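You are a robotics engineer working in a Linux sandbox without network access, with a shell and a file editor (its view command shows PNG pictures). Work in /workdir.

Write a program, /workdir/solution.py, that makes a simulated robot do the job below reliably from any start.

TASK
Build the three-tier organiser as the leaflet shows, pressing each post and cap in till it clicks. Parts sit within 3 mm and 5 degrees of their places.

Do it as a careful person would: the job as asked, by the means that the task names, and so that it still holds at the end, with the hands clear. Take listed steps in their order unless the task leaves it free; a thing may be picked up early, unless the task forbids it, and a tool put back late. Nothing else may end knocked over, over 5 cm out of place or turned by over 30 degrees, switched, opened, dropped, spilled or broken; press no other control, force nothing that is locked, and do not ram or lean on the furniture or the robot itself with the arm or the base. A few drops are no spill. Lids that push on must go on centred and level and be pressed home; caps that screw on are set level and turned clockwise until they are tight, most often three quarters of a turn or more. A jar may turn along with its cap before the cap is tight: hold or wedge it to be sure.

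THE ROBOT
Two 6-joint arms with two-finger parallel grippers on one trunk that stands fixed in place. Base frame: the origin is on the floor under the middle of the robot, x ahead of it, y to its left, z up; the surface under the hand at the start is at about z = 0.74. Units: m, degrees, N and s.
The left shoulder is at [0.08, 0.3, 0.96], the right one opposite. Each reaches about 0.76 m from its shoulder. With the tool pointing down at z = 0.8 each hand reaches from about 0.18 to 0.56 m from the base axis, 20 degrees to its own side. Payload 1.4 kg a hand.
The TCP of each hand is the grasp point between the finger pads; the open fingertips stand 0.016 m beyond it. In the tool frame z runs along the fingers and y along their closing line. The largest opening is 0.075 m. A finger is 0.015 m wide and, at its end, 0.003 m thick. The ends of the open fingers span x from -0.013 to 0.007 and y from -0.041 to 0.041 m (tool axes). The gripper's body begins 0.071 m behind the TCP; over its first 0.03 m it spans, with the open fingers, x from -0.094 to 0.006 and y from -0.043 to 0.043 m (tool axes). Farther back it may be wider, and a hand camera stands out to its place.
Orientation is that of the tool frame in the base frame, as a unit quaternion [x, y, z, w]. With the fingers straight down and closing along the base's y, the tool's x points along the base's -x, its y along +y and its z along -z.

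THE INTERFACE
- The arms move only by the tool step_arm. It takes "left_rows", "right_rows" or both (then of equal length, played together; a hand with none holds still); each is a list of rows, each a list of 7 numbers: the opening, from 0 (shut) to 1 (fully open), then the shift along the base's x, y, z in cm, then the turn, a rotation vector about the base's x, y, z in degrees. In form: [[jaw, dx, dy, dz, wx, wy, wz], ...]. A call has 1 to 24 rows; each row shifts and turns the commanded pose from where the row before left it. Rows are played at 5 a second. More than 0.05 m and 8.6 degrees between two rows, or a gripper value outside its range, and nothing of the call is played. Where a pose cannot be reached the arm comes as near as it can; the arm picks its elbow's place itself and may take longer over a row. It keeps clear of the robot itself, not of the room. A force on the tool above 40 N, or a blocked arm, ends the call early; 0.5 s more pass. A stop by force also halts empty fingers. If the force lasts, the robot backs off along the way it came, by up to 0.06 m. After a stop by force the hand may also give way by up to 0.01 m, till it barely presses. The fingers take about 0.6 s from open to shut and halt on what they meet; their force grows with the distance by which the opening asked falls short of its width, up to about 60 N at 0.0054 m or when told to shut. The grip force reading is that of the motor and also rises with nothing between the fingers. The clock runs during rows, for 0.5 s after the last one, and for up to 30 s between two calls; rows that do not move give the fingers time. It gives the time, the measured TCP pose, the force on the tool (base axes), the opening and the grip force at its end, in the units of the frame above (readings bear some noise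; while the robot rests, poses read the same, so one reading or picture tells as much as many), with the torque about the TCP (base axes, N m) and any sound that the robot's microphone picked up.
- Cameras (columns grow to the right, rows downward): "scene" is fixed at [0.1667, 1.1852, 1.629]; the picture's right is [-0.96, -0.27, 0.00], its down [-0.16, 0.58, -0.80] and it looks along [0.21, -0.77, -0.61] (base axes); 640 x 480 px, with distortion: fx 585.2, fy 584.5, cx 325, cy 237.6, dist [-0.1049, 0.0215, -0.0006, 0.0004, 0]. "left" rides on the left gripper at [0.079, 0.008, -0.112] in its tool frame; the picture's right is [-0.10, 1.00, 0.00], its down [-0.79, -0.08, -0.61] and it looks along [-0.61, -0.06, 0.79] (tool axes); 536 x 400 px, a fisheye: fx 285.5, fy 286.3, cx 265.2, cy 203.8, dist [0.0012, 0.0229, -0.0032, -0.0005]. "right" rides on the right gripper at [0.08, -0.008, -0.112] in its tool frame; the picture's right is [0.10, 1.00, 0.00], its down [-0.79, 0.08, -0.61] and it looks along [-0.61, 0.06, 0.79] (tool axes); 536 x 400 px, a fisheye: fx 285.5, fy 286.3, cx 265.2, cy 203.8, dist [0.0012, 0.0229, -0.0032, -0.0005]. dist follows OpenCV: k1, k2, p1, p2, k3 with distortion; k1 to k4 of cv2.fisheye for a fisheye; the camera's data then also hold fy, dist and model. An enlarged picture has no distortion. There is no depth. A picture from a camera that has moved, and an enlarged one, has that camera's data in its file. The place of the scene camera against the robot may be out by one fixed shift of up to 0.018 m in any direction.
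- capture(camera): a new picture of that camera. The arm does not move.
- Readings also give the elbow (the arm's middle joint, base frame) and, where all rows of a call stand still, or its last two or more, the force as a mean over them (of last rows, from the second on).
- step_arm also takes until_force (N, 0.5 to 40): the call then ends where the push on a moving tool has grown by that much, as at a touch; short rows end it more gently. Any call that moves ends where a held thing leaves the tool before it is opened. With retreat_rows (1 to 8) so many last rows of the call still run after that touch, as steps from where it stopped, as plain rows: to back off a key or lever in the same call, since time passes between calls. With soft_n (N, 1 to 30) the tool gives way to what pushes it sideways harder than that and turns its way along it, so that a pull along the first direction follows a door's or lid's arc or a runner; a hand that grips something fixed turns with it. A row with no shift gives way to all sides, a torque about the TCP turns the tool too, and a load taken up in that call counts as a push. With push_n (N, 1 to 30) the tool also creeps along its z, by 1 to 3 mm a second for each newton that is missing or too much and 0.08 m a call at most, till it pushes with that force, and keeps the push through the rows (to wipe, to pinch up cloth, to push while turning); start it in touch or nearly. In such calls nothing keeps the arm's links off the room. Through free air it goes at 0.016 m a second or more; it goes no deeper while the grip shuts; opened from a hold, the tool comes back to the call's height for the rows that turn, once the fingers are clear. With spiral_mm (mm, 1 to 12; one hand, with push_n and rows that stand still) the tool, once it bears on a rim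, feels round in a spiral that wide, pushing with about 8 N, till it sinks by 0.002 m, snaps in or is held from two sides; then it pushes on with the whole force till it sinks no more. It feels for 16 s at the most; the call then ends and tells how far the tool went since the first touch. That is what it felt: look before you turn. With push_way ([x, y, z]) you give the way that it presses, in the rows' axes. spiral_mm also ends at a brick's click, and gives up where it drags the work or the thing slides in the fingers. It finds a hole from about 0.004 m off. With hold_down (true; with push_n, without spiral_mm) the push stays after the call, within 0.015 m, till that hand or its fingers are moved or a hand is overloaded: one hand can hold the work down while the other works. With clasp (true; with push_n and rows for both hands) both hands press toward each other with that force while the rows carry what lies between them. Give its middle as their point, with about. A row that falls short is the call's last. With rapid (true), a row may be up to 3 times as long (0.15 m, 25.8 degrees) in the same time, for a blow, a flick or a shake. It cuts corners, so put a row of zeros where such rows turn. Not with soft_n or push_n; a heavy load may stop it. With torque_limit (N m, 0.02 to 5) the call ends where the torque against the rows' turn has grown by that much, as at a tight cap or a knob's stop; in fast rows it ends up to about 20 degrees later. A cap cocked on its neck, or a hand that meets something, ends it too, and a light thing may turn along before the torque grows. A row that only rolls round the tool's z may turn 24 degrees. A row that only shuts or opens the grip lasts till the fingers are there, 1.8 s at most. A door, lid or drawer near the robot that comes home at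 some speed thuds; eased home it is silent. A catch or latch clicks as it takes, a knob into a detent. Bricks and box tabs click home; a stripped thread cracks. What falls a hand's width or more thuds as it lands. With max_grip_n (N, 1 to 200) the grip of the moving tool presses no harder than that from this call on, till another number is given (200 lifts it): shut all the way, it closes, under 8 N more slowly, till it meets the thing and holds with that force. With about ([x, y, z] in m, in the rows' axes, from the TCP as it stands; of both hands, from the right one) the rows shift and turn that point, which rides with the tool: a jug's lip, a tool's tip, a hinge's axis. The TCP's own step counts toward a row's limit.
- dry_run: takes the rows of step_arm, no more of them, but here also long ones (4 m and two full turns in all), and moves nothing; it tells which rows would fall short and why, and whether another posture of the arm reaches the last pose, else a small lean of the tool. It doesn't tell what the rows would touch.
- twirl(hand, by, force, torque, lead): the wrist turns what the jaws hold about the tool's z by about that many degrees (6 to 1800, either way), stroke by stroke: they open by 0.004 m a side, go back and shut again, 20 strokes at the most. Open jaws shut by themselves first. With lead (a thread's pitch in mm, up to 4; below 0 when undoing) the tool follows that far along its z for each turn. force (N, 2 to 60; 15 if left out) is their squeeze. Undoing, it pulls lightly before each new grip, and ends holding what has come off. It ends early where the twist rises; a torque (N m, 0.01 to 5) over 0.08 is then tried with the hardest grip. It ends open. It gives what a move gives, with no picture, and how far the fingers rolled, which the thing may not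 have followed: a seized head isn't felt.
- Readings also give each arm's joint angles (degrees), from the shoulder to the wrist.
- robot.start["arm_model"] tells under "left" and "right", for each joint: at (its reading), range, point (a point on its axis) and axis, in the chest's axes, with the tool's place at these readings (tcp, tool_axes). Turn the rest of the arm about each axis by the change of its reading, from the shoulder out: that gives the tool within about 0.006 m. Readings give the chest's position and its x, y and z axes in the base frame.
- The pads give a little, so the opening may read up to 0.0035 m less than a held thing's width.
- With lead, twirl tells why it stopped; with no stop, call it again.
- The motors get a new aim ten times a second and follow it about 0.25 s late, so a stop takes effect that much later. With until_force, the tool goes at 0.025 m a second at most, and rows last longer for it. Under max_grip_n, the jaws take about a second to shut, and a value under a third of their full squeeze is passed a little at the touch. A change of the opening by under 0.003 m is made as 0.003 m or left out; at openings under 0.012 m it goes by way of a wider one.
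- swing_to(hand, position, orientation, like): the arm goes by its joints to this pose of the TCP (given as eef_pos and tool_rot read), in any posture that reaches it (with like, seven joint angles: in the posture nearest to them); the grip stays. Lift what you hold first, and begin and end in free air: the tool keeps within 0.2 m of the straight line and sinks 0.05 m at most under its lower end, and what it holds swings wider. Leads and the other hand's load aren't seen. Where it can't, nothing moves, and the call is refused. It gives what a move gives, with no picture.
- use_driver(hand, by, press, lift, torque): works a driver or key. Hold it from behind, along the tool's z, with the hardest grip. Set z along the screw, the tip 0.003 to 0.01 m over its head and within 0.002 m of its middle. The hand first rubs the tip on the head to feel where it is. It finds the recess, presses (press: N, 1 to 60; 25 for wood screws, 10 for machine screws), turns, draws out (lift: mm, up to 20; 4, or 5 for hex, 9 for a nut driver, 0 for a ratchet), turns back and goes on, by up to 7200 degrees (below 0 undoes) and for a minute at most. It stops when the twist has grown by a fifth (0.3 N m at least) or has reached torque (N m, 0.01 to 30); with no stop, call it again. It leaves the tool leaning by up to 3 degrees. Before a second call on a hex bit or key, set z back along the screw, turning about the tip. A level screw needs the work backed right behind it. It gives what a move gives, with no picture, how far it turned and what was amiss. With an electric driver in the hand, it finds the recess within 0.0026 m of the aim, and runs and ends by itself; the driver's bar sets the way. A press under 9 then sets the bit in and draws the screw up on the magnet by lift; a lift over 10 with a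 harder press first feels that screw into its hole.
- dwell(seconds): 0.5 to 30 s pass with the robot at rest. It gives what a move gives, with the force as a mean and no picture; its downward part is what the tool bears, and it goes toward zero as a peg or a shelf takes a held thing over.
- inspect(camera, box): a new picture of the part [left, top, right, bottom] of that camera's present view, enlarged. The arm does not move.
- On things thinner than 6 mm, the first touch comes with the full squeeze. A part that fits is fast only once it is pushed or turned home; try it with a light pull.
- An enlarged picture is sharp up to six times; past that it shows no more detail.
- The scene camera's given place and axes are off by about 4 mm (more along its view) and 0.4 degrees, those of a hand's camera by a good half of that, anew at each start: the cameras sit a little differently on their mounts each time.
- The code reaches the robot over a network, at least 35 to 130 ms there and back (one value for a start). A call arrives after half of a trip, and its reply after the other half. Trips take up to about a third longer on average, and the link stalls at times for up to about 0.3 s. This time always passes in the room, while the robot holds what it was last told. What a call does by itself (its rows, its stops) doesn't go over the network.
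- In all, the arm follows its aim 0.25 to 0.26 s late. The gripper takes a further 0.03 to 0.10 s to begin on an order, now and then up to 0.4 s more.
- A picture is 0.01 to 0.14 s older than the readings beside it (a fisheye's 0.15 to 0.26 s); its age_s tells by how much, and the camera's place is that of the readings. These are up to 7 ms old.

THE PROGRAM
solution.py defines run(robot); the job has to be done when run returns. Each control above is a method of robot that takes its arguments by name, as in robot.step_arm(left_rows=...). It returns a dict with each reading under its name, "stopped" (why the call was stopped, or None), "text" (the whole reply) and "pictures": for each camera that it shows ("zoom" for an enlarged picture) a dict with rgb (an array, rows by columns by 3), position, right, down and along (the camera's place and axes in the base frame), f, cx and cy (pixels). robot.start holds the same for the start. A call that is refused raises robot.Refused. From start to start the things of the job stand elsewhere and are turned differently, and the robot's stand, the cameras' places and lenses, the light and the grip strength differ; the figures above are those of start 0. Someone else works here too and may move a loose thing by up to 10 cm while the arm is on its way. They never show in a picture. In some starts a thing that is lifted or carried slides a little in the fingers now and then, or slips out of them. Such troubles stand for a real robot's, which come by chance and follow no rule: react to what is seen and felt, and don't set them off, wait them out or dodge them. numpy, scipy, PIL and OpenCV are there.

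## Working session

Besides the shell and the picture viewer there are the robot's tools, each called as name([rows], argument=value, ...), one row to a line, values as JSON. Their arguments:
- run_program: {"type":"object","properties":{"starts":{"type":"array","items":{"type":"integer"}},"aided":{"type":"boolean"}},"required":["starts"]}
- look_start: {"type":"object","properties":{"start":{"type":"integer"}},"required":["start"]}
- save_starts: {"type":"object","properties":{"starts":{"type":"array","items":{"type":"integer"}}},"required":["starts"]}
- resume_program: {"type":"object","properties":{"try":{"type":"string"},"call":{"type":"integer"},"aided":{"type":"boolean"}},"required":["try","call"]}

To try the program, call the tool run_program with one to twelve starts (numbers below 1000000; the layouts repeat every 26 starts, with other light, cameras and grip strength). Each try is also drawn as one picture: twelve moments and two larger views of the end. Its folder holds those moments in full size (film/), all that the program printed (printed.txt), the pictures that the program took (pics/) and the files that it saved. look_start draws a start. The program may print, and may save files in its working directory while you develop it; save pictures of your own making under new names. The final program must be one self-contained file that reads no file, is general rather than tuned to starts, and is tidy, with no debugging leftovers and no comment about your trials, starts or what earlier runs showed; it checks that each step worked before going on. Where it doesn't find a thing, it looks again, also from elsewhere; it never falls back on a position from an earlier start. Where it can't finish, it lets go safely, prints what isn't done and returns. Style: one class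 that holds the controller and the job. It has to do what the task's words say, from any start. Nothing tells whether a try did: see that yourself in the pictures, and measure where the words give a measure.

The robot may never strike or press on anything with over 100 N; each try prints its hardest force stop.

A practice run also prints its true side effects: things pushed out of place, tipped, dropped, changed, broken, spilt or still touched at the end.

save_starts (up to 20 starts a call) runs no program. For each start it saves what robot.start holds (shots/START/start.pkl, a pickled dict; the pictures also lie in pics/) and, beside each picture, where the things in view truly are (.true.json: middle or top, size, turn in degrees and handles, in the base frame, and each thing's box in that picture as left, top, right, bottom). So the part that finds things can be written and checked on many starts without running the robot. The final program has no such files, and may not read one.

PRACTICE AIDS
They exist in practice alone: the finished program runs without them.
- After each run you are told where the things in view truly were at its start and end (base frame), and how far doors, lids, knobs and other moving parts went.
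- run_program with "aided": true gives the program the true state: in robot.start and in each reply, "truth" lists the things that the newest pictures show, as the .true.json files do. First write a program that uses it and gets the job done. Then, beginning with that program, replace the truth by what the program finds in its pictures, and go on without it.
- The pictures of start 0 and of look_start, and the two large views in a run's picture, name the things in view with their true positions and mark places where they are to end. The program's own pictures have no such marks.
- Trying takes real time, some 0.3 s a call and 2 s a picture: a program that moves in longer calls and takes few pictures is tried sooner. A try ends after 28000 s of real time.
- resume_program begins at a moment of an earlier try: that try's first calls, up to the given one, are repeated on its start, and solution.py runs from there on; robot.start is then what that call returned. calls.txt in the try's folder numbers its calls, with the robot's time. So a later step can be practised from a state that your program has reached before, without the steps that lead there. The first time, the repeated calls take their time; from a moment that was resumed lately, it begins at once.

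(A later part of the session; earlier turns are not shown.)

```bash
cd /workdir && cat src/k_build.py
```

```text
    # ------------------------------------------------------------ building

    def record(self, kind, seat):
        """Adds a part to the model of the organiser."""
        self.built.append(Thing(kind, frame(None, seat[:3, 3])))
        self.base.shape = self.base.shape.joined(SHAPES[kind], seat[:3, 3])
        self.crown = (Shape() if kind in TRAYS else self.crown).joined(SHAPES[kind], seat[:3, 3])
        self.calibration.loosen_tray("cream", 0.001, 0.4)
        self.slack = 0.0

    def sight_base(self, hand, reach):
        return self.sight_tray(hand, self.capture(hand), self.base, reach)

    def press(self, hand, point, clicks):
        """Presses down ever harder until so many clicks have been heard."""
        anchor = self.read_joints(hand)
        inward = unit((self.base.pose[:3, 3] - apply(self.tool(hand), point)) * [1, 1, 0])
        for force in PRESSES:
            if self.clicks < clicks:
                self.lean_on(hand, anchor, force * (0.03 * inward - Z), point)
                status(self, hand, force)

    def over_seat(self, hand, seat, height):
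        """The tool's pose that holds its part at a height over a seat."""
        return shifted(self.base.pose @ seat, height * Z) @ inverse(self.held[hand].pose)

    def seat_error(self, hand, seat):
        """How far the held part's peg, or each of its sockets, is from its place."""
        part = self.held[hand]
        points = SOCKETS if part.kind in TRAYS else np.zeros((1, 3))
        return apply(self.tool(hand) @ part.pose, points) - apply(self.base.pose @ seat, points)

    def aim(self, hand, seat, entry, offset):
        """Holds the part just over its seat, by what the hand's camera sees of both."""
        part = self.held[hand]
        self.approach(hand, outlooks(part.kind, self.over_seat(hand, seat, 0.0)[None], self.base.pose[:3, 3])[0])
        self.inspect_load(hand)
        before = self.base.pose
        if not self.sight_base(hand, 0.008):
            self.doubt_base()
            self.look(hand)
            if self.base.doubtful or apart(before, self.base.pose)[0] > 0.012:
                raise Trouble("the organiser is not where it was")
        for _ in range(3):
            self.settle(hand, shifted(self.over_seat(hand, seat, entry + 0.01), offset), part.pose[:3, 3], 0.0015)
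            seen = self.inspect_load(hand, 0.003)
            if part.kind in LENGTH:
                self.sight_base(hand, 0.004)
            if np.linalg.norm((self.seat_error(hand, seat) - offset)[:, :2], axis=1).max() < 0.003:
                break
        audit(self, hand, part)
        if not seen:
            raise Trouble(f"cannot make out the {NAMES[part.kind]} in the fingers")

    def is_in(self, hand, seat):
        error = self.seat_error(hand, seat)
        return error[:, 2].max() < 0.0045 and np.linalg.norm(error[:, :2], axis=1).max() < 0.008

    def bear_down(self, hand, seat):
        """Takes the held part down to its seat with a light push."""
        goal = self.over_seat(hand, seat, 0.0)
        self.glide(hand, goal, 0.003, touching=True)
        self.lean_on(hand, self.calibration.solve(hand, goal[None])[0], -3.0 * Z, self.held[hand].pose[:3, 3])

    def lower_in(self, hand, seat, entry, offset):
        """Lowers the held part into its seat; tells whether it went in."""
        part = self.held[hand]
        point = part.pose[:3, 3]
        self.settle(hand, shifted(self.over_seat(hand, seat, entry + 0.0015), offset), point, 0.001, 0.0025)
        note("entry", self.seat_error(hand, seat).mean(0) * 1000, offset * 1000)
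        self.nudge(hand, shifted(self.over_seat(hand, seat, entry - 0.006), offset), point, touching=True)
        self.bear_down(hand, seat)
        if part.kind in TRAYS:
            self.inspect_load(hand, 0.004)
        note("height", self.seat_error(hand, seat)[:, 2] * 1000, self.seat_error(hand, seat).mean(0)[:2] * 1000)
        return self.is_in(hand, seat)

    def press_home(self, hand, seat, clicks):
        """Presses the held post or cap until so many clicks have been heard; tells whether it is in its socket.
        Where it jams it is eased up and pressed anew, but not drawn out, which might lift the tray with it."""
        point = self.held[hand].pose[:3, 3]
        for attempt in range(4):
            if self.clicks >= clicks or not self.is_in(hand, seat):
                break
            with contextlib.suppress(Trouble):
                if attempt:
                    note("JAMMED")
                    self.glide(hand, self.over_seat(hand, seat, 0.006), 0.003, touching=True)
                    self.bear_down(hand, seat)
                self.press(hand, point, clicks)
                self.ease(hand, point)
                if self.clicks < clicks:
                    self.inspect_load(hand, 0.004)
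        return self.clicks >= clicks or self.is_in(hand, seat)

    def aims(self, move):
        """Offsets from a seat to enter it with. A post that is held leaning outward is aimed a little inward,
        since the wrist gives way outward as its peg lands."""
        outward = unit((move.place[:3, 3] - arm_base(move.hand)) * [1, 1, 0])
        give = np.interp(move.place[:3, 2] @ outward, [0.3, 0.65], [0, 0.0025]) * (move.part.kind in POST_LENGTH)
        return [(out - give) * outward + across * np.cross(Z, outward) for out, across in AIMS]

    def insert(self, move):
        """Brings the held part over its seat, lowers it in and, unless it is a tray, presses it till it clicks."""
        hand, part = move.hand, move.part
        planned = inverse(self.base.pose) @ move.place @ inverse(move.grasp.pose)
        seat = min(self.seats(part.kind), key=lambda s: apart(s, planned)[0])
        seat[:3, :3] = spin(Z, 180 * round(yaw_of(planned) / 180) if part.kind in TRAYS else yaw_of(planned))
        entry, corner = PEG if part.kind in POST_LENGTH else TOP_PEG, tuple(seat[:2, 3])
        for offset in self.aims(move):
            self.aim(hand, seat, entry, offset)
            clicks, home = self.clicks + self.clicks_owed.get(corner, 0) + 1, False
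            with contextlib.suppress(Trouble):
                home = self.lower_in(hand, seat, entry, offset)
                if part.kind in TRAYS or not home:
                    self.ease(hand, part.pose[:3, 3])
            if part.kind in LENGTH:
                home = self.press_home(hand, seat, clicks)
            if home:
                self.clicks_owed[corner] = max(clicks - self.clicks, 0) * (part.kind in LENGTH)
                self.release(hand)
                self.record(part.kind, seat)
                self.withdraw(hand)
                return
            note("MISSED")
            self.lift(hand, 0.025)
        raise Trouble(f"the {NAMES[part.kind]} does not go into its seat")

    # ------------------------------------------------------------ the job

    def plan_site(self):
        """The next move that clears the building site or brings the cream tray there; None once it is ready."""
        if self.site is None:
            self.site = self.choose_site()
            note("site", self.site[:2, 3], yaw_of(self.site), len(self.in_the_site(self.site)))
        parts = sorted(self.in_the_site(self.site), key=lambda p: -self.spacing(p.kind, p.pose, (p,), 0.04))
        move = next(filter(None, (self.plan_by_stages(part, 9.0) or self.plan_aside(part) for part in parts)), None)
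        turned = abs(wrap(yaw_of(self.base.pose) - yaw_of(self.site), 180))
        if move is None and (apart(self.base.pose, self.site)[0] > 0.015 or turned > 6):
            move = self.plan(self.base, [self.site], False) or self.plan_by_stages(self.base)
        return move

    def plan_part(self, kind):
        """The next move towards seating a part of this kind, by way of the table if there is no good direct one."""
        move = None
        for part in self.all(kind):
            move = self.plan(part, self.targets(part), True, move.cost if move else np.inf) or move
        if move is None or move.cost > 5.0:
            direct = move
            for part in self.all(kind):
                limit = np.inf if move is None else move.cost + (move is direct)
                move = self.plan_by_stages(part, limit) or move
        for part in self.all(kind) + self.neighbours(kind):
            move = move or self.plan_aside(part)
        if move is None:
            self.slack = min(self.slack + 0.001, 0.005)
            for part in self.all(kind):
                self.forget(part)
            raise Trouble(f"there is no way to take a {NAMES[kind]}")
        return move

    def advance(self, kind):
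        """Makes one move towards seating a part of this kind."""
        if self.last_seen or kind in self.missing():
            self.search(12 if not self.all(kind) or self.base.doubtful else 5)
        if not self.all(kind) or self.base.doubtful:
            raise Lost(f"cannot find the {NAMES['cream' if self.base.doubtful else kind]}")
        move = None if self.built else self.plan_site()
        if move is None:
            self.site = self.base.pose
            move = self.plan_rescue() or self.plan_part(kind)
        note("move", show(self, move))
        for step, pose in ((self.pick, move.pick), (self.insert if move.building else self.lay_down, move.place)):
            try:
                step(move)
            except Trouble:
                self.setbacks.append((move.hand, pose))
                raise

    def free_hands(self):
        """Lifts each hand clear and sets down what it still holds."""
        for hand in HANDS:
            part = self.held[hand]
            if part and not self.holds(hand):
                self.last_seen.append(apply(self.tool(hand), part.middle))
                self.held[hand] = None
                if part is self.base:
                    self.things.append(part)
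                    part.pose, part.doubtful = self.calibration.tray(part.kind), True
            if self.clearance(hand, self.joints(hand), self.opening[hand], self.held[hand])[0] < 0.015:
                self.withdraw(hand)
            if self.held[hand]:
                move = self.plan_release(hand)
                if move is None:
                    raise Trouble(f"there is no room to put the {NAMES[part.kind]} down")
                self.lay_down(move)

    def get_ready(self):
        self.survey()
        self.search(12)
        self.base = self.thing("cream")
        if self.base is None:
            raise Trouble("cannot find the cream tray")

    def build(self):
        if self.base is None:
            self.get_ready()
        for kind in SEAT_HEIGHT:
            attempts, troubled = 0, False
            while self.seats(kind):
                checkpoint(self, kind)
                done, weight = len(self.built), 1
                try:
                    if troubled:
                        self.free_hands()
                    troubled = False
                    self.advance(kind)
                except Trouble as trouble:
                    note("TROUBLE", trouble)
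                    troubled, weight = True, trouble.weight
                    if attempts >= PATIENCE:
                        raise
                attempts = 0 if len(self.built) > done else attempts + weight
                if attempts > 2 * PATIENCE:
                    raise Trouble(f"no headway with the {NAMES[kind]}")

    def let_go(self, hand):
        """Lowers what a hand holds until it rests on something, and leaves it there."""
        self.move(hand, "step_arm", until_force=8, **{hand + "_rows": [[0, 0, 0, -1.5, 0, 0, 0]] * 24})
        self.relax(hand)
        self.release(hand)
        self.withdraw(hand)

    def finish(self):
        """Puts down what the hands hold and moves them out of the way."""
        for attempt in range(5):
            with contextlib.suppress(Trouble):
                for hand in HANDS:
                    if attempt > 2 and self.held[hand]:
                        self.let_go(hand)
                self.free_hands()
                for hand in HANDS:
                    self.park(hand)
                return

    def run(self):
        try:
            self.build()
        except Trouble as trouble:
            undone = [f"{len(self.seats(kind))} x {NAMES[kind]}" for kind in SEAT_HEIGHT if self.seats(kind)]
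            print(f"Stopped, since {trouble}. Not fitted: {', '.join(undone)}.")
        else:
            owed = sum(self.clicks_owed.values())
            print(f"All parts are in place, but {owed} did not click home." if owed
                  else "The organiser is built; all posts and caps clicked.")
        finally:
            self.finish()


def run(robot):
    Organiser(robot).run()
```

```bash
cd /workdir && cat src/j_handle.py
```

```text
    # ------------------------------------------------------------ taking and setting down

    def close_look(self, hand, shape, pose, margin):
        low, high = shape.bounds()
        return self.zoom(hand, apply(pose, np.stack(np.meshgrid(*zip(low, high)), -1).reshape(-1, 3)), margin)

    def relocate(self, hand, part, reach):
        """Measures a loose part anew from where the hand is, and tries whether it rests in another way."""
        if part.kind in TRAYS:
            return self.sight_tray(hand, self.capture(hand), part, reach)
        view, camera = self.close_look(hand, part.shape, part.pose, reach + 0.004), self.camera(hand)
        if view is None:
            return False
        guesses = [part.pose] + (part.other_poses() if reach > 0.007 and not self.in_holder(part) else [])
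        height = np.interp(np.linalg.norm((part.middle - arm_base(hand))[:2]), [0.5, 0.7], [0.0015, 0.004])
        fits = [fit_part(view, part.shape, inverse(camera) @ guess, resting_prior(guess, reach, 10, height, 1.5),
                         reach, self.in_the_way(hand, part)) for guess in guesses]
        fit = max(fits, key=lambda f: max(f.score + 0.08, 0.62) if f is fits[0] else f.score)
        note("relocate", part.kind, part.attitude, round(fits[0].score, 2), fits.index(fit), round(fit.score, 2), round(fit.count), ((camera @ fit.pose) - part.pose)[:3, 3] * 1000)
        if fit.score < 0.48 or fit.count < 18:
            return False
        self.locate(hand, part, fit.pose)
        return True

    def confirm(self, hand, part, reach):
        """Makes sure that a loose part is where it is thought to be; if not, it has to be searched for."""
        if not self.relocate(hand, part, reach):
            if part is self.base:
                self.doubt_base()
            else:
                self.forget(part)
            raise Trouble(f"the {NAMES[part.kind]} is not where it was")

    def doubt_base(self):
        self.base.doubtful = True
        self.last_seen.append(self.base.middle)

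    def holds(self, hand):
        return self.reading[hand + "_opening"] > 0.45 * self.grip[hand].width

    def inspect_load(self, hand, reach=0.006):
        """Measures how the held part sits in the fingers; tells whether it could be made out."""
        part, mount = self.held[hand], self.calibration.camera_in_tool(hand)
        if not self.holds(hand):
            raise Trouble(f"the {NAMES[part.kind]} has left the fingers")
        view = self.close_look(hand, part.shape, self.tool(hand) @ part.pose, reach + 0.004)
        others, best, margin = self.in_the_way(hand, part), None, 0.03 if part.kind in TRAYS else 0.08
        for shift, degrees in SLIDES:
            guess = frame(spin(Y, degrees), shift) @ part.pose
            prior = held_prior(guess, [0.004, 0.001, 0.004], [1.5, 6.0, 1.5])
            fit = (fit_tray(view, part.kind, inverse(mount) @ guess, prior, reach, others) if part.kind in TRAYS
                   else fit_part(view, part.shape, inverse(mount) @ guess, prior, reach, others))
            best = fit if best is None or fit.score > best.score + margin else best
            if best.score > 0.55:
                break
        note("load", part.kind, round(best.score, 2), round(best.count), (mount @ best.pose @ inverse(part.pose))[:3, 3] * 1000, np.degrees(turn_of(mount @ best.pose @ inverse(part.pose))))
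        if best.score > 0.4:
            part.pose = mount @ best.pose
        return best.score > 0.4

    def pick(self, move):
        hand, part, grasp = move.hand, move.part, move.grasp
        self.park(OTHER[hand])
        self.set_opening(hand, grasp.opening)
        relative = inverse(part.pose) @ move.pick
        hover = max(HOVER, apply(part.pose, LENGTH.get(part.kind, 0.0) * Z)[2] - move.pick[2, 3] + 0.022)
        self.approach(hand, shifted(move.pick, hover * Z))
        for height, reach in ((hover - 0.012, 0.014), (0.024, 0.005)):
            self.confirm(hand, part, reach)
            goal = part.pose @ relative
            distance, angle = apart(goal, move.pick)
            if distance > 0.02 or angle > 12:
                raise Trouble(f"the {NAMES[part.kind]} has moved")
            self.settle(hand, shifted(goal, height * Z), across=0.0016, along=0.004)
        self.creep(hand, shifted(goal, 0.005 * Z), 0.012)
        for _ in range(3):
            self.nudge(hand, goal, np.zeros(3), touching=True)
            miss = (self.tool(hand) - goal)[:3, 3]
            if miss[2] < 0.0015:
                break
        note("settled", miss * 1000)
        if miss[2] > 0.006 or abs(miss @ goal[:3, 1]) > 0.006:
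            raise Trouble(f"the fingers did not get round the {NAMES[part.kind]}")
        seat = inverse(self.tool(hand)) @ part.pose
        width = self.set_opening(hand, 0.0)
        note("width", width, self.reading[hand + "_gripper_force"])
        if not 0.45 * grasp.width < width < grasp.width + 0.003:
            self.set_opening(hand, grasp.opening)
            raise Trouble(f"the fingers did not shut on the {NAMES[part.kind]}")
        self.things.remove(part)
        self.held[hand], self.grip[hand] = part, grasp
        slip = apply(seat, relative[:3, 3]) * [1, 0, 1]
        part.pose = shifted(inverse(grasp.pose), slip + grasp.draw * Y)
        self.lift(hand, HOVER)
        self.inspect_load(hand)

    def release(self, hand):
        part = self.held[hand]
        part.pose = self.tool(hand) @ part.pose
        self.held[hand] = None
        self.set_opening(hand, self.grip[hand].opening)
        return part

    def withdraw(self, hand):
        self.nudge(hand, shifted(self.tool(hand), 0.008 * Z), np.zeros(3), touching=True)
        self.lift(hand, HOVER - 0.008)
        self.relax(hand)

    def lay_down(self, move):
        hand, part, target = move.hand, move.part, move.place @ inverse(move.grasp.pose)
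        self.approach(hand, shifted(target @ inverse(part.pose), 0.04 * Z))
        self.inspect_load(hand)
        goal = target @ inverse(part.pose)
        self.settle(hand, shifted(goal, 0.012 * Z), across=0.003, along=0.003)
        self.glide(hand, shifted(goal, -0.002 * Z), 0.004, touching=True)
        for _ in range(2):
            if (self.tool(hand) - goal)[2, 3] > 0.001:
                self.nudge(hand, shifted(goal, -0.002 * Z), np.zeros(3), touching=True)
        self.ease(hand, np.zeros(3))
        self.release(hand)
        part.pose, part.sighting = target, None
        part.come_to_rest()
        self.things.append(part)
        if part.kind in TRAYS:
            self.calibration.place_tray(part.kind, target)
        self.withdraw(hand)
        self.confirm(hand, part, 0.01)
```

```bash
cd /workdir && cat src/i_plan.py src/h_move.py
```

```text
    # ------------------------------------------------------------ planning

    def reaches(self, hand, kind, poses, building=False):
        """For each grasp, the tool's poses at a part in any of some poses, and what each would cost."""
        grasps = np.array([grasp.pose for grasp in GRASPS[kind]])
        turned = (np.array(poses)[:, None] @ symmetries(kind)).reshape(-1, 4, 4)
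        tools = turned[None] @ grasps[:, None]
        flat = tools.reshape(-1, 4, 4)
        cost = np.full(len(flat), np.inf)
        halves = np.repeat([grasp.opening / 2 + 0.003 for grasp in GRASPS[kind]], len(turned))
        lowest = (flat[:, 2, 3] - np.abs(flat[:, 2, 1]) * halves
                  + (flat[:, 2, [0, 2]] @ np.array(GRIPPER_OUTLINE).T).min(1))
        fit = (flat[:, 2, 2] < -0.3) & (np.abs(flat[:, 2, 1]) < 0.35) & (lowest > TABLE - 0.001)
        q = self.calibration.solve(hand, flat[fit])
        above = [frame(None, (0.035 if building else HOVER) * Z) @ flat[fit]]
        above += [outlooks(kind, flat[fit], poses[0][:3, 3])] if building else []
        cost[fit] = np.max([strain(q)] + [strain(self.calibration.solve(hand, poses)) for poses in above], 0)
        if building and kind in LENGTH:
            cost[fit] += pressing_cost(hand, q)
        for failed_hand, failed in self.setbacks:
            near = np.linalg.norm(flat[:, :3, 3] - failed[:3, 3], axis=1) < 0.045
            alike = (flat[:, :3, :3] * failed[:3, :3]).sum((1, 2)) > 1 + 2 * math.cos(math.radians(20))
            cost += near * (0.3 + 1.5 * (hand == failed_hand) * alike)
        return tools, cost.reshape(tools.shape[:2])

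    def free_reach(self, hand, part, grasp, tools, costs, limit):
        """The cheapest of some tool poses that the gripper can come down to and shut at, with its cost."""
        best, best_cost = None, limit
        for index in np.argsort(costs):
            if costs[index] >= best_cost:
                break
            path = self.calibration.solve(hand, np.array([shifted(tools[index], h * Z) for h in (0, 0.02, 0.045)]))
            centres, radii = self.arm_balls(hand, path, grasp.opening)
            centres, radii = centres.reshape(-1, 3), np.tile(radii, 3)
            shut, sizes = self.arm_balls(hand, path[:1], 0.0)
            own = part.shape.gap(apply(grasp.pose @ inverse(tools[index]), centres)) - radii
            gap = min(self.room(centres, radii, (part,), 0.01).min(), self.room(shut[0], sizes, (part,), 0.01).min(),
                      own.min() + 0.003, self.clearance(hand, path, grasp.opening, None, self.things).min() + 0.002)
            cost = costs[index] + (max(0.007 - gap, 0) / 0.004) ** 2
            if gap > 0.001 - self.slack and cost < best_cost:
                best, best_cost = tools[index], cost
        return best, best_cost

    def plan(self, part, targets, building, limit=np.inf):
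        """The best way to bring a part to one of some poses without setting it down; None if there is none."""
        best = None
        for hand in HANDS:
            picks, pick_costs = self.reaches(hand, part.kind, [part.pose])
            if np.isinf(pick_costs).all():
                continue
            places, place_costs = self.reaches(hand, part.kind, targets, building)
            own = np.array([g.cost if g.firm or not building else np.inf for g in GRASPS[part.kind]])
            bounds = own + pick_costs.min(1) + place_costs.min(1)
            for i in np.argsort(bounds):
                if bounds[i] >= limit:
                    break
                grasp, spare = GRASPS[part.kind][i], limit - own[i]
                pick, cost = self.free_reach(hand, part, grasp, picks[i], pick_costs[i], spare - place_costs[i].min())
                if pick is not None:
                    place, more = self.free_reach(hand, part, grasp, places[i], place_costs[i], spare - cost)
                    if place is not None:
                        limit = own[i] + cost + more
                        best = Move(hand, part, grasp, pick, place, limit, building)
        return best

    def on_table(self, points, margin):
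        """Whether points lie within the part of the table that things were found on."""
        hull = cv2.convexHull(np.float32(self.ground))
        return all(cv2.pointPolygonTest(hull, (float(p[0]), float(p[1])), True) > margin for p in points)

    def spacing(self, kind, pose, apart_from, horizon):
        """How far a part in some pose would be from the nearest other thing."""
        balls = part_balls(kind)
        return self.room(apply(pose, balls[:, :3]), balls[:, 3], apart_from, horizon).min()

    def neighbours(self, kind):
        """The other loose parts that lie close to a part of this kind, the nearest first."""
        gaps = {thing: min(thing.shape.gap(apply(inverse(thing.pose) @ part.pose, part_balls(kind)[:, :3])).min()
                           for part in self.all(kind))
                for thing in self.things if thing.kind in SEAT_HEIGHT and thing.kind != kind}
        return sorted((thing for thing in gaps if gaps[thing] < 0.04), key=gaps.get)

    def free_spots(self, part, count, attitude=None):
        """Resting poses for a part on free stretches of the table, each with a cost for crowding and for lying
        behind the site. A cap may be turned on the way; one that is upside down only so far that it tips over."""
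        spots, before = [], attitude or part.attitude
        for _ in range(count * (120 if part.kind in TRAYS else 12)):
            x, y, yaw = self.random.uniform([0.24, -0.62, 0], [0.66, 0.62, 360])
            pose = resting_pose(part.kind, "lying", x, y, yaw)
            if part.kind == "cap":
                after = self.random.choice([before.replace("nosed", "lying"), "upright", "lying", "propped"])
                tips = before == "inverted" and after != "inverted"
                pose = pose @ TIPPED if tips else resting_pose("cap", after, x, y, yaw)
            points = apply(pose, part_balls(part.kind)[:, :3])
            corners, margin = (points[:4], 0.004) if part.kind in TRAYS else (points[:2], 0.02)
            if not self.on_table(corners, margin):
                continue
            gap = self.spacing(part.kind, pose, (part,), 0.05)
            if gap > 0.018 and site_gap(self.site, points).min() > SITE_MARGIN + 0.015:
                behind = x > self.site[0, 3] and abs(y - self.site[1, 3]) < 0.15
                spots.append((pose, (0.05 - gap) * 30 + 3.0 * behind))
                if len(spots) == count:
                    break
        return spots

    def seats(self, kind):
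        """Poses, in the cream tray's frame, that still wait for a part of this kind."""
        seats = [frame(None, spot + SEAT_HEIGHT[kind] * Z) for spot in ([0 * Z] if kind in TRAYS else SOCKETS)]
        return [seat for seat in seats if all(apart(seat, part.pose)[0] > 0.005 for part in self.built)]

    def targets(self, part):
        return [self.site] if part is self.base else [self.site @ seat for seat in self.seats(part.kind)]

    @contextlib.contextmanager
    def foreseeing(self, part, pose=None, peers=False):
        """Within this, a part has been laid down in some pose, and the organiser is built up to it."""
        things, start = self.things, part.pose
        if part is not self.base:
            tower, order = Thing("cream", self.site), list(SEAT_HEIGHT)
            tower.shape, below = self.base.shape, order[:order.index(part.kind)]
            for kind in below + [part.kind] * peers:
                for seat in self.seats(kind):
                    tower.shape = tower.shape.joined(SHAPES[kind], seat[:3, 3])
            self.things = [tower] + [t for t in things if t is not self.base and t.kind not in below]
        if pose is not None:
            part.pose = pose
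            part.come_to_rest()
        try:
            yield
        finally:
            self.things, part.pose = things, start

    def plan_by_stages(self, part, limit=np.inf):
        """The first of two moves that bring a part to its place by way of the table."""
        best = None
        for pose, crowding in self.free_spots(part, 90):
            first = self.plan(part, [pose], False, limit - crowding - 1.0)
            if first:
                with self.foreseeing(part, pose):
                    second = self.plan(part, self.targets(part), part is not self.base, limit - crowding - first.cost)
                if second:
                    best, limit = first, first.cost + second.cost + crowding
        if best:
            best.cost = limit
        return best

    def plan_rescue(self):
        """A move that fetches a part which the growing organiser would cut off."""
        for part in self.things:
            if part.kind in SEAT_HEIGHT and part.rescues_left:
                now = self.plan(part, [part.pose], False)
                with self.foreseeing(part, peers=True):
                    later = now and self.plan(part, [part.pose], False, now.cost + 4.0)
                move = now and not later and (self.plan_by_stages(part) or self.plan_aside(part))
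                part.rescues_left = part.rescues_left - 1 if move else 0
                if move:
                    return move
        return None

    def plan_aside(self, part):
        """A move that puts a part on a free spot, best where it is easy to take again."""
        best, limit = None, np.inf
        for pose, crowding in self.free_spots(part, 60):
            awkward = crowding + 12 * min(np.linalg.norm(pose[:2, 3] - [0.42, 0.25 * side]) for side in (-1, 1))
            move = self.plan(part, [pose], False, limit - awkward)
            if move:
                best, limit = move, move.cost + awkward
        return best

    def plan_release(self, hand):
        """A move that puts what a hand holds on a free spot, or a tray back where it stood.
        A post is let go with its top raised where the gripper would otherwise meet the table."""
        part, grasp = self.held[hand], self.grip[hand]
        index, best, limit = GRASPS[part.kind].index(grasp), None, np.inf
        spots = self.free_spots(part, 80, "upright")
        if part.kind in TRAYS:
            spots.append((self.calibration.tray(part.kind), 0.0))
        elif part.kind in POST_LENGTH:
            spots += [(pose @ RAISED, crowding + 3.0) for pose, crowding in spots]
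        else:
            spots += [(pose, crowding + 3.0) for pose, crowding in self.free_spots(part, 40, "inverted")]
        for pose, crowding in spots:
            far = crowding + 4 * np.linalg.norm(pose[:2, 3] - [0.42, 0.25 * SIDE[hand]])
            tools, costs = self.reaches(hand, part.kind, [shifted(pose, 0.005 * Z)])
            place, cost = self.free_reach(hand, part, grasp, tools[index], costs[index], limit - far)
            if place is not None:
                best, limit = Move(hand, part, grasp, None, place, cost), cost + far
        return best

    def in_the_site(self, site):
        return [thing for thing in self.things if thing.kind in LENGTH and not self.in_holder(thing)
                and site_gap(site, apply(thing.pose, part_balls(thing.kind)[:, :3])).min() < SITE_MARGIN]

    def in_holder(self, post):
        return any(np.linalg.norm(apply(holder.pose, HOLDER_HOLES)[:, :2] - post.pose[:2, 3], axis=1).min() < 0.012
                   for holder in self.things if holder.kind == "holder") and post.attitude == "upright"

    def choose_site(self):
        """Where to build: both arms must reach all four sockets, and little should be in the way."""
        fixed = [thing for thing in self.things if thing is self.base or thing.kind in LENGTH]
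        sites = [self.base.pose] + [tray_on_table("cream", x, y, yaw) for x in np.arange(0.33, 0.55, 0.012)
                                    for y in np.arange(-0.12, 0.121, 0.015) for yaw in range(0, 180, 15)]
        rated = []
        for site in sites:
            sockets = apply(site, SOCKETS)
            far = np.array([np.linalg.norm((sockets - arm_base(hand))[:, :2], axis=1).max() for hand in HANDS])
            rated.append((((np.maximum(far - 0.5, 0) / 0.035) ** 2).sum() + (site is not self.base.pose) * 1.0, site))
        best, limit = self.base.pose, np.inf
        for cost, site in sorted(rated, key=lambda pair: pair[0]):
            if cost >= limit:
                break
            if site is not self.base.pose:
                if not self.on_table(apply(site, SOCKETS), 0.0):
                    continue
                gap = self.spacing("cream", site, fixed, 0.04)
                cost += ((0.04 - gap) / 0.02) ** 2 if gap > 0.012 else np.inf
            cost += 1.2 * len(self.in_the_site(site))
            if cost < limit:
                best, limit = site, cost
        return best

    # ------------------------------------------------------------ keeping clear

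    def arm_balls(self, hand, path, opening, load=None):
        """Centres (n, m, 3) and radii of balls that fill the forearm, the gripper and its load."""
        balls = gripper_balls(hand, round(opening, 3)).copy()
        balls[:, 3] += 0.035 * np.linalg.norm(balls[:, :3] - FINGERTIP * Z, axis=1)
        if load:
            part = part_balls(load.kind)
            balls = np.vstack([balls, np.column_stack([apply(load.pose, part[:, :3]), part[:, 3]])])
        tools = self.calibration.tools(hand, path)
        centres = balls[:, :3] @ tools[:, :3, :3].transpose(0, 2, 1) + tools[:, None, :3, 3]
        elbow, wrist, hub, outward = self.calibration.links(hand, path)
        arm = [(elbow + share * (wrist - elbow), 0.05) for share in (0.4, 0.6, 0.8, 1.0)]
        arm += [(hub + 0.052 * outward, 0.042), (hub + 0.075 * outward, 0.042),
                ((hub + wrist) / 2 + 0.04 * outward, 0.045)]
        return (np.concatenate([centres, np.stack([centre for centre, _ in arm], 1)], 1),
                np.r_[balls[:, 3], [radius for _, radius in arm]])

    def room(self, centres, radii, apart_from=(), horizon=0.04):
        """How far each ball is from the nearest thing on the table, up to a horizon."""
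        gaps = np.where(centres[:, 2] < TABLE + 0.3, self.clutter[Chart.cells(centres)], 1.0) - radii
        for thing in self.things:
            if thing not in apart_from:
                local = apply(inverse(thing.pose), centres)
                low, high = thing.shape.bounds()
                near = np.maximum(low - local, local - high).max(1) < radii + horizon
                gaps[near] = np.minimum(gaps[near], thing.shape.gap(local[near]) - radii[near])
        return np.minimum(gaps, horizon)

    def clearance(self, hand, path, opening, load=None, apart_from=(), other_arm=False):
        """The least distance between the arm and the room for each joint vector."""
        centres, radii = self.arm_balls(hand, np.reshape(path, (-1, 6)), opening, load)
        count, radii = len(centres), np.tile(radii, len(centres))
        centres = centres.reshape(-1, 3)
        gaps = np.minimum(self.room(centres, radii, apart_from), centres[:, 2] - radii - TABLE)
        near = centres[:, 0] < 0.28
        gaps[near] = np.minimum(gaps[near], CHEST.gap(centres[near]) - radii[near])
        if other_arm:
            other = OTHER[hand]
            theirs, sizes = self.arm_balls(other, self.joints(other)[None], self.opening[other], self.held[other])
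            gaps = np.minimum(gaps, cKDTree(theirs[0]).query(centres, distance_upper_bound=0.2)[0] - radii - 0.055)
        return gaps.reshape(count, -1).min(1)

    def rise(self, hand, q, height):
        """Joint vectors that lift the tool straight up from a posture, as far as the arm can."""
        tool = self.calibration.tools(hand, q[None])[0]
        path = self.calibration.solve(hand, np.array([shifted(tool, i * height / 5 * Z) for i in range(1, 6)]))
        return np.vstack([q, path[np.cumprod(joint_room(path) > min(joint_room(q), 0) - 2) * height > 0]])

    def lift(self, hand, height):
        self.follow(hand, self.rise(hand, self.joints(hand), height), rest=1)

    def route(self, hand, goal):
        """Joint vectors from where the arm is to a goal, arching over what is in the way."""
        start = self.joints(hand)
        ends = self.clearance(hand, [start, goal], self.opening[hand], self.held[hand], other_arm=True)
        ways = [(height, np.array([0, -back, fold, 0, 0, 0])) for height in (0.0, 0.04, 0.08) for back, fold in ARCHES]
        ways += zip(self.random.uniform(0, 0.1, 60),
                    self.random.normal([0, -15, 0, 0, 0, 0], [18, 12, 14, 18, 18, 10], (60, 6)))
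        limits = np.min([LOW, start, goal], 0), np.max([HIGH, start, goal], 0)
        best, best_spare = None, -1.0
        for height, detour in ways:
            up, down = (self.rise(hand, q, height * (gap < 0.035)) for q, gap in zip((start, goal), ends))
            share = 0.5 - 0.5 * np.cos(np.linspace(0, math.pi, 120))[:, None]
            arch = up[-1] + share * (down[-1] - up[-1]) + np.sin(math.pi * share) ** 0.7 * detour
            path = np.clip(np.vstack([up, arch, down[::-1]]), *limits)
            way = np.r_[0, np.cumsum(np.abs(np.diff(path, axis=0)) @ JOINT_LEVERS)]
            marks = np.linspace(0, way[-1], int(way[-1] / 0.02) + 3)
            path = np.column_stack([np.interp(marks, way, column) for column in path.T])
            growth = 0.1 * np.maximum(marks - height, 0)
            need = np.minimum(0.025, np.minimum(ends[0] + growth, ends[1] + growth[::-1]) - 0.003)
            gaps = self.clearance(hand, path, self.opening[hand], self.held[hand], other_arm=True)
            spare = np.where(gaps > np.minimum(need, 0.008), gaps - need, -1.0).min()
            if spare > best_spare:
                keep = (np.arange(len(path)) % (2 if self.held[hand] else 3) == 1) | (gaps < 0.025)
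                keep[0], keep[-2:] = False, True
                best, best_spare = path[keep], spare
            if spare >= 0:
                break
        if best is None:
            raise Trouble(f"the {hand} arm has no free way")
        return best

    def travel(self, hand, goal):
        if np.abs(goal - self.joints(hand)).max() > 1.0:
            self.follow(hand, self.route(hand, goal), rest=1)

    def approach(self, hand, pose):
        goal = self.calibration.solve(hand, pose[None])[0]
        if joint_room(goal) < -6:
            raise Trouble(f"the {hand} arm cannot reach there")
        self.travel(hand, goal)

    def park(self, hand):
        self.travel(hand, PARKED)
```

```bash
cd /workdir && cat src/g_see.py
```

```text
    # ------------------------------------------------------------ seeing

    def picture(self, name):
        return self.reading["pictures"][name]

    def capture(self, hand):
        self.reading["pictures"] = self.call("capture", camera=hand)["pictures"]
        view = View(self.picture(hand))
        rows, columns = np.mgrid[:view.height, :view.width]
        view.usable[np.hypot(columns - view.centre[0], rows - view.centre[1]) > 1.08 * view.focal[0]] = 0
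        self.lens[hand] = view
        return view

    def zoom(self, hand, points, margin=0.008):
        """An enlarged picture of points in the base frame; None if the camera cannot see there."""
        lens = self.lens[hand]
        points = apply(inverse(self.camera(hand)), np.reshape(points, (-1, 3)))
        pixels = lens.project(points)
        pad = lens.focal[0] * margin / np.linalg.norm(points, axis=1).min()
        size = np.array([lens.width, lens.height])
        low, high = np.clip(pixels.min(0) - pad, 0, size), np.clip(pixels.max(0) + pad, 0, size)
        if (high - low).min() < 8:
            return None
        grow = np.maximum(70 - (high - low), 0) / 2
        box = np.r_[np.maximum(low - grow, 0), np.minimum(high + grow, size)]
        self.reading["pictures"] = self.call("inspect", camera=hand, box=[int(v) for v in box])["pictures"]
        return View(self.picture("zoom"))

    def in_the_way(self, hand, *apart_from):
        """Shapes that can hide something, with their poses in the hand's camera."""
        into = inverse(self.camera(hand))
        in_camera = inverse(self.calibration.camera_in_tool(hand))
        others = [(gripper_shape(self.reading[hand + "_opening"]), in_camera)]
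        if self.held[hand] and self.held[hand] not in apart_from:
            others.append((self.held[hand].shape, in_camera @ self.held[hand].pose))
        return others + [(thing.shape, into @ thing.pose) for thing in self.things if thing not in apart_from]

    def find_fingers(self, hand):
        """Measures where the camera sits against the fingers."""
        opening = self.reading[hand + "_opening"]
        view = self.zoom(hand, apply(self.tool(hand), [[0.007, side * (opening / 2 + 0.02), z]
                                                       for side in (-1, 1) for z in (FINGERTIP, -0.035)]))
        shape, mount = gripper_shape(opening), self.calibration.mounts[hand]
        shape.boxes = shape.boxes[:0]
        fit = Fit(view, shape, inverse(mount), spread(0.003, 0.2), 0.008, -np.ones(3))
        note("fingers", hand, round(fit.score, 2), (mount @ fit.pose)[:3, 3] * 1000)
        if fit.score > 0.5:
            self.calibration.finger_shift[hand] = (mount @ fit.pose)[:3, 3]
        return fit.score > 0.5

    def colours(self, hand, view):
        """Colour maps of a picture; the gripper and what it holds are marked as unusable."""
        for shape, pose in self.in_the_way(hand, *self.things):
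            view.usable[silhouette(view, shape, pose, 0.003)] = 0
        chart = Chart(view, self.camera(hand), TABLE)
        points = Chart.points(TABLE)
        likely = chart.seen & (np.abs(points[..., 0] - 0.5) < 0.2) & (np.abs(points[..., 1]) < 0.6)
        likely = likely if likely.sum() > min(300, 0.3 * chart.seen.sum()) else chart.seen
        if likely.sum() < 50:
            return None
        table = np.zeros(view.usable.shape, bool)
        table[tuple(np.round(chart.pixels[likely]).astype(int).T[::-1])] = True
        red = np.log((view.rgb[..., 0] + 8) / (view.rgb[..., 1] + 8))
        warm = np.percentile(red[table], 75)
        return colour_maps(view, table & (np.abs(red - warm) < 0.05))

    def all(self, kind):
        return [thing for thing in self.things if thing.kind == kind]

    def thing(self, kind):
        return next(iter(self.all(kind)), None)

    def top_tray(self):
        return [part.kind for part in [self.base] + self.built if part.kind in TRAYS][-1]

    def forget(self, thing):
        self.things.remove(thing)
        self.last_seen.append(thing.middle)

    def locate(self, hand, thing, seen):
        """Takes a thing's pose from what a hand's camera sees, and keeps the sighting for better calibrations."""
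        thing.sighting = hand, self.joints(hand), seen
        thing.pose = self.camera(hand) @ seen
        return thing

    def add(self, thing):
        self.things.append(thing)
        half = np.array(FOOTPRINT[thing.kind]) / 2 if thing.kind not in LENGTH else np.zeros(2)
        self.ground += [(thing.middle + thing.pose[:3, :2] @ (half * [i, j]))[:2] for i in (-1, 1) for j in (-1, 1)]
        return thing

    def shown_share(self, hand, view, thing, twin=None):
        """How much of a thing's edges the picture can show."""
        pose = inverse(self.camera(hand)) @ thing.pose
        shown = view.outline(thing.shape, pose, self.in_the_way(hand, thing, twin))[4].sum()
        return shown / thing.shape.edges(inverse(pose)[:3, 3])[3].sum()

    def sight_tray(self, hand, view, tray, reach):
        """Fits a tray that rests on the table and lets the calibration learn from it; tells whether it was found."""
        camera, q = self.camera(hand), self.joints(hand)
        start = inverse(camera) @ tray.pose
        distance = np.linalg.norm(start[:3, 3])
        if distance > TRAY_RANGE:
            return False
        tilt = 0.6 if self.sightings[hand] > 3 else 3.0
        fit = fit_tray(view, tray.kind, start, resting_prior(tray.pose, 0.015, 6, 0.004 * tilt, tilt), reach,
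                       self.in_the_way(hand, tray), self.crown if tray is self.base and self.built else None)
        note("sight", tray.kind, round(fit.score, 2), round(fit.count), (self.camera(hand) @ fit.pose - tray.pose)[:3, 3] * 1000)
        found = camera @ fit.pose
        glimpse = fit.count > 40 and fit.score > 0.57 and apart(found, tray.pose)[0] < 0.007 and reach < 0.009
        if not glimpse and (fit.score < np.interp(distance, [0.35, 0.5], [0.48, 0.57]) or fit.count < 90):
            return False
        if angle_between(found[:3, 2], Z) > 3 * tilt + 1:
            return False
        if not self.calibration.observe(hand, q, tray.kind, fit):
            self.calibration.place_tray(tray.kind, found)
            if not self.calibration.observe(hand, q, tray.kind, fit):
                if fit.score < 0.65 or fit.count < 250:
                    return False
                note("REMARK recalibrating", hand)
                self.calibration.loosen_arm(hand, 0.5)
                if not self.calibration.observe(hand, q, tray.kind, fit):
                    return False
        self.sightings[hand] += 1
        tray.pose, tray.doubtful = self.camera(hand) @ fit.pose, False
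        return True

    def look_for_trays(self, hand, view, maps):
        for kind in TRAYS:
            if any(part.kind == kind for part in self.built) or any(t and t.kind == kind for t in self.held.values()):
                continue
            known = self.thing(kind)
            if known:
                known.pose = self.calibration.tray(kind)
                if self.shown_share(hand, view, known) < 0.4 or self.sight_tray(hand, view, known, 0.01):
                    continue
            top = self.top_tray() if known is self.base and self.built else kind
            chart = Chart(view, self.camera(hand), TABLE + 0.015 + SEAT_HEIGHT.get(top, 0.0) * (top != kind))
            for _, x, y, yaw in chart.matches(chart.draw(maps[top]), kind, 0.3, 2, 0.07):
                tray = known or Thing(kind, None)
                before, tray.pose = tray.pose, tray_on_table(kind, x, y, yaw)
                if known:
                    tray.pose = tray_on_table(kind, x, y, yaw_of(before) + wrap(yaw - yaw_of(before), 180))
                else:
                    self.calibration.place_tray(kind, tray.pose)
                if self.sight_tray(hand, view, tray, 0.014):
                    if not known:
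                        self.add(tray)
                    break
                tray.pose = before

    def look_for_holders(self, hand, view, maps):
        """The holes give a holder's place up to their pitch; its ends settle the rest."""
        camera = self.camera(hand)
        chart = Chart(view, camera, TABLE + 0.018)
        layer = chart.draw(np.maximum(maps["holder"], 0.6 * (1 - maps["bare"])))
        posts = cv2.morphologyEx(np.uint8(maps["cream"] > 0.5), cv2.MORPH_OPEN, np.ones((5, 5)))
        clear = view.without(cv2.dilate(posts, np.ones((3, 3))))
        patch = np.array([(x, y, 0) for x in (0.008, 0.014, 0.02) for y in (-0.018, -0.012, 0.012, 0.018)])

        def ends(pose):
            return sum(side * (2 * layer - chart.seen)[Chart.cells(apply(pose, end * (0.14 * X - side * patch)))].mean()
                       for end in (-1, 1) for side in (-1, 1))

        for _, x, y, yaw in chart.matches(layer, "holder", 0.3, 3, 0.13):
            holder = Thing("holder", resting_pose("holder", "upright", x, y, yaw))
            known = next((t for t in self.all("holder") if np.linalg.norm(t.middle - holder.middle) < 0.16), None)
            if self.shown_share(hand, view, holder, known) < 0.5 or self.coverage(hand, view, maps["holder"], holder,
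                                                                                 known)[0] < 0.15:
                continue

            def fitted(pose, reach):
                return Fit(clear, holder.shape, inverse(camera) @ pose, resting_prior(pose, 0.02, 6, 0.003), reach,
                           TINTS["holder"], self.in_the_way(hand, known))

            fit = max((fitted(holder.pose @ frame(None, slide * X), 0.012) for slide in (0, -0.016, 0.016)),
                      key=lambda f: f.score)
            pose = max((camera @ fit.pose @ frame(None, i * HOLDER_PITCH * X) for i in range(-2, 3)), key=ends)
            fit = fitted(pose, 0.005)
            holder.pose = camera @ fit.pose
            bare, share = self.coverage(hand, view, maps["bare"], holder, known)
            if fit.score > 0.45 and fit.count > 45 and ends(pose) > 1.0 and bare < 0.15 and share > 0.5:
                self.locate(hand, known or self.add(holder), fit.pose)

    def coverage(self, hand, view, layer, thing, twin=None):
        """Mean of a colour map over what the picture shows of a thing, and the share that it shows."""
        into = inverse(self.camera(hand))
        mask = silhouette(view, thing.shape, into @ thing.pose)
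        middle = view.project(apply(into, thing.middle))
        if len(rows) < 12 or not view.shows(middle, 8)[0]:
            return 0.0, 0.0
        pick = self.random.choice(len(rows), min(len(rows), 200), replace=False)
        rows, columns = rows[pick], columns[pick]
        points = view.rays(np.column_stack([columns, rows])) * (np.linalg.norm(apply(into, thing.middle)) - 0.012)
        shown = view.usable[rows, columns] > 0
        for shape, pose in self.in_the_way(hand, thing, twin):
            shown &= ~shape.hides(inverse(pose)[:3, 3], apply(inverse(pose), points), 0.002)
        return (float(layer[rows[shown], columns[shown]].mean()) if shown.any() else 0.0), float(shown.mean())

    def look_for_standing_posts(self, hand, view, maps):
        camera = self.camera(hand)
        for holder in self.all("holder"):
            for hole in sorted(apply(holder.pose, HOLDER_HOLES), key=lambda p: np.linalg.norm(p - camera[:3, 3])):
                if any(t.kind in POST_LENGTH and np.linalg.norm(t.pose[:2, 3] - hole[:2]) < 0.02 for t in self.things):
                    continue
                post = Thing("long", frame(None, hole - PEG * Z))
                cream, share = self.coverage(hand, view, maps["cream"], post)
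                if cream > 0.6 and share > 0.6:
                    fit = Fit(view, post.shape, inverse(camera) @ post.pose, spread([0.003, 0.003, 0.002], 1.5),
                              0.005, TINTS["cream"], self.in_the_way(hand))
                    if fit.score > 0.45:
                        self.add(self.locate(hand, post, fit.pose))

    def identify(self, hand, view, guesses):
        """The small part, among guessed ones, that fits an enlarged picture best."""
        camera, others = self.camera(hand), self.in_the_way(hand)
        maps = self.colours(hand, view)
        best, best_score = None, 0.0
        for guess in guesses if maps else ():
            fit = fit_part(view, guess.shape, inverse(camera) @ guess.pose,
                           resting_prior(guess.pose, 0.01, 12, 0.001), 0.012, others, 1)
            self.locate(hand, guess, fit.pose)
            cream, share = self.coverage(hand, view, maps["cream"], guess)
            score = fit.score if cream > 0.4 and share > 0.6 and fit.count > 20 else 0.0
            if score > best_score:
                best, best_score = guess, score
        return best if best_score > 0.5 else None

    def look_for_loose_parts(self, hand, view, maps):
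        camera = self.camera(hand)
        cream = maps["cream"].copy()
        for thing in self.things:
            if thing.kind in LENGTH or thing.kind == "cream":
                cream[silhouette(view, thing.shape, inverse(camera) @ thing.pose, 0.004)] = 0
        chart = Chart(view, camera, TABLE + 0.012)
        layer = chart.draw(cream)
        for kind in ("short", "cap"):
            for _, x, y, yaw in chart.matches(layer, kind, 0.55, 6, 0.02 if kind == "cap" else 0.028):
                cell = Chart.cells(np.array([x, y]))
                if layer[cell] < 0.3 or self.clutter[cell] < 0 or math.hypot(*(camera[:2, 3] - [x, y])) > 0.36:
                    continue
                guesses = likenesses(kind, x, y, yaw)
                close = self.zoom(hand, apply(guesses[0].pose, [0 * Z, LENGTH[guesses[0].kind] * Z]), 0.028)
                part = close and self.identify(hand, close, guesses)
                if part and all(np.linalg.norm(t.middle - part.middle) > 0.015 for t in self.things):
                    self.add(part)
                    layer *= 1 - chart.draw(silhouette(view, part.shape, inverse(camera) @ part.pose, 0.005))

    def look(self, hand):
        """Updates the picture of the table from where the hand is."""
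        view = self.capture(hand)
        maps = self.colours(hand, view)
        if not maps:
            return
        self.look_for_trays(hand, view, maps)
        if self.sightings[hand] < 2:
            return
        for thing in [t for t in self.things if t is not self.base]:
            if thing.kind in TRAYS:
                thing.pose = self.calibration.tray(thing.kind)
            elif thing.sighting:
                thing.pose = self.calibration.camera(*thing.sighting[:2]) @ thing.sighting[2]
            bare, share = self.coverage(hand, view, maps["bare"], thing)
            if bare > 0.75 and share > 0.7 and thing.kind != "holder":
                note("gone", thing.kind, thing.middle)
                self.forget(thing)
        self.look_for_holders(hand, view, maps)
        self.look_for_standing_posts(hand, view, maps)
        self.look_for_loose_parts(hand, view, maps)
        chart = Chart(view, self.camera(hand), TABLE)
        self.white += chart.draw(maps["white"])
        self.bare += chart.draw(np.maximum(maps["bare"], maps["cream"] * (1 - maps["white"])))
        for tray in (thing for thing in self.things if thing.kind in TRAYS):
            self.white *= site_gap(tray.pose, Chart.points(TABLE).reshape(-1, 3)).reshape(Chart.SIZE) > 0.012
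        blocked = np.uint8((self.white > 0.5 + 2 * self.bare) & (Chart.points(TABLE)[..., 0] > 0.58))
        blocked = cv2.morphologyEx(cv2.morphologyEx(blocked, cv2.MORPH_OPEN, np.ones((3, 3))),
                                   cv2.MORPH_CLOSE, np.ones((15, 15)))
        self.clutter = Chart.CELL * (cv2.distanceTransform(1 - blocked, cv2.DIST_L2, 3)
                                     - cv2.distanceTransform(blocked, cv2.DIST_L2, 3))

    def survey(self):
        """Looks over the whole table with each hand in turn."""
        for hand in HANDS[::-1]:
            self.park(OTHER[hand])
            self.set_opening(hand, 0.03)
            measured = self.find_fingers(hand)
            for outlook in OUTLOOKS:
                self.travel(hand, outlook)
                measured = measured or self.find_fingers(hand)
                self.look(hand)

    def missing(self):
        """The kinds of part of which fewer are known than are still needed."""
        needed = {kind: (1 if kind in TRAYS else 4) - sum(part.kind == kind for part in self.built) for kind in NAMES}
        return [kind for kind in NAMES if sum(not thing.doubtful for thing in self.all(kind)) < needed[kind]]

    def best_outlook(self, hand, interest):
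        """A posture from which the hand's camera sees much that is of interest: worth, joints, spots seen."""
        q = self.random.uniform([-50, -15, 45, 0, 55, -100], [65, 50, 125, 0, 125, 100], (300, 6))
        q[:, 3] = 180 - q[:, 1] - q[:, 2] - self.random.uniform(-35, 30, len(q))
        height = self.calibration.tools(hand, q)[:, 2, 3] - TABLE
        q = q[(joint_room(q) > 3) & (height > 0.1) & (height < 0.3)]
        options, lens = [(0.0, None, None)], self.lens[hand]
        for posture in q[self.clearance(hand, q, 0.02) > 0.035]:
            camera = self.calibration.camera(hand, posture)
            points, eye = apply(inverse(camera), SPOTS), camera[:3, 3]
            seen = lens.shows(lens.project(points), 25) & (points[:, 2] > 0.05)
            seen &= np.linalg.norm(SPOTS[:, :2] - eye[:2], axis=1) < min(0.3, 1.1 * (eye[2] - TABLE))
            for shape, pose in [(gripper_shape(0.02), self.calibration.tools(hand, posture)[0])] + [
                    (tray.shape, tray.pose) for tray in self.all("cream") if not tray.doubtful]:
                seen[seen] = ~shape.hides(apply(inverse(pose), eye), apply(inverse(pose), SPOTS[seen]), 0.004)
            options.append((interest @ seen, posture, seen))
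        return max(options, key=lambda option: option[0])

    def search(self, looks):
        """Looks from new places, first near where things were last seen, until nothing is missing."""
        interest = np.where(np.abs(SPOTS[:, 0] - 0.47) < 0.25, 0.05, 0.015)
        for place in self.last_seen:
            interest = interest + np.exp(-(np.linalg.norm((SPOTS - place)[:, :2], axis=1) / 0.12) ** 2)
        for _ in range(looks):
            if not self.missing():
                break
            (_, posture, seen), hand = max(((self.best_outlook(hand, interest), hand) for hand in HANDS),
                                           key=lambda option: option[0][0])
            note("search", self.missing(), hand, posture)
            if posture is not None:
                interest = interest * np.where(seen, 0.25, 1.0)
                self.park(OTHER[hand])
                self.set_opening(hand, 0.02)
                self.travel(hand, posture)
                self.look(hand)
        self.last_seen = self.last_seen if self.missing() else []
```

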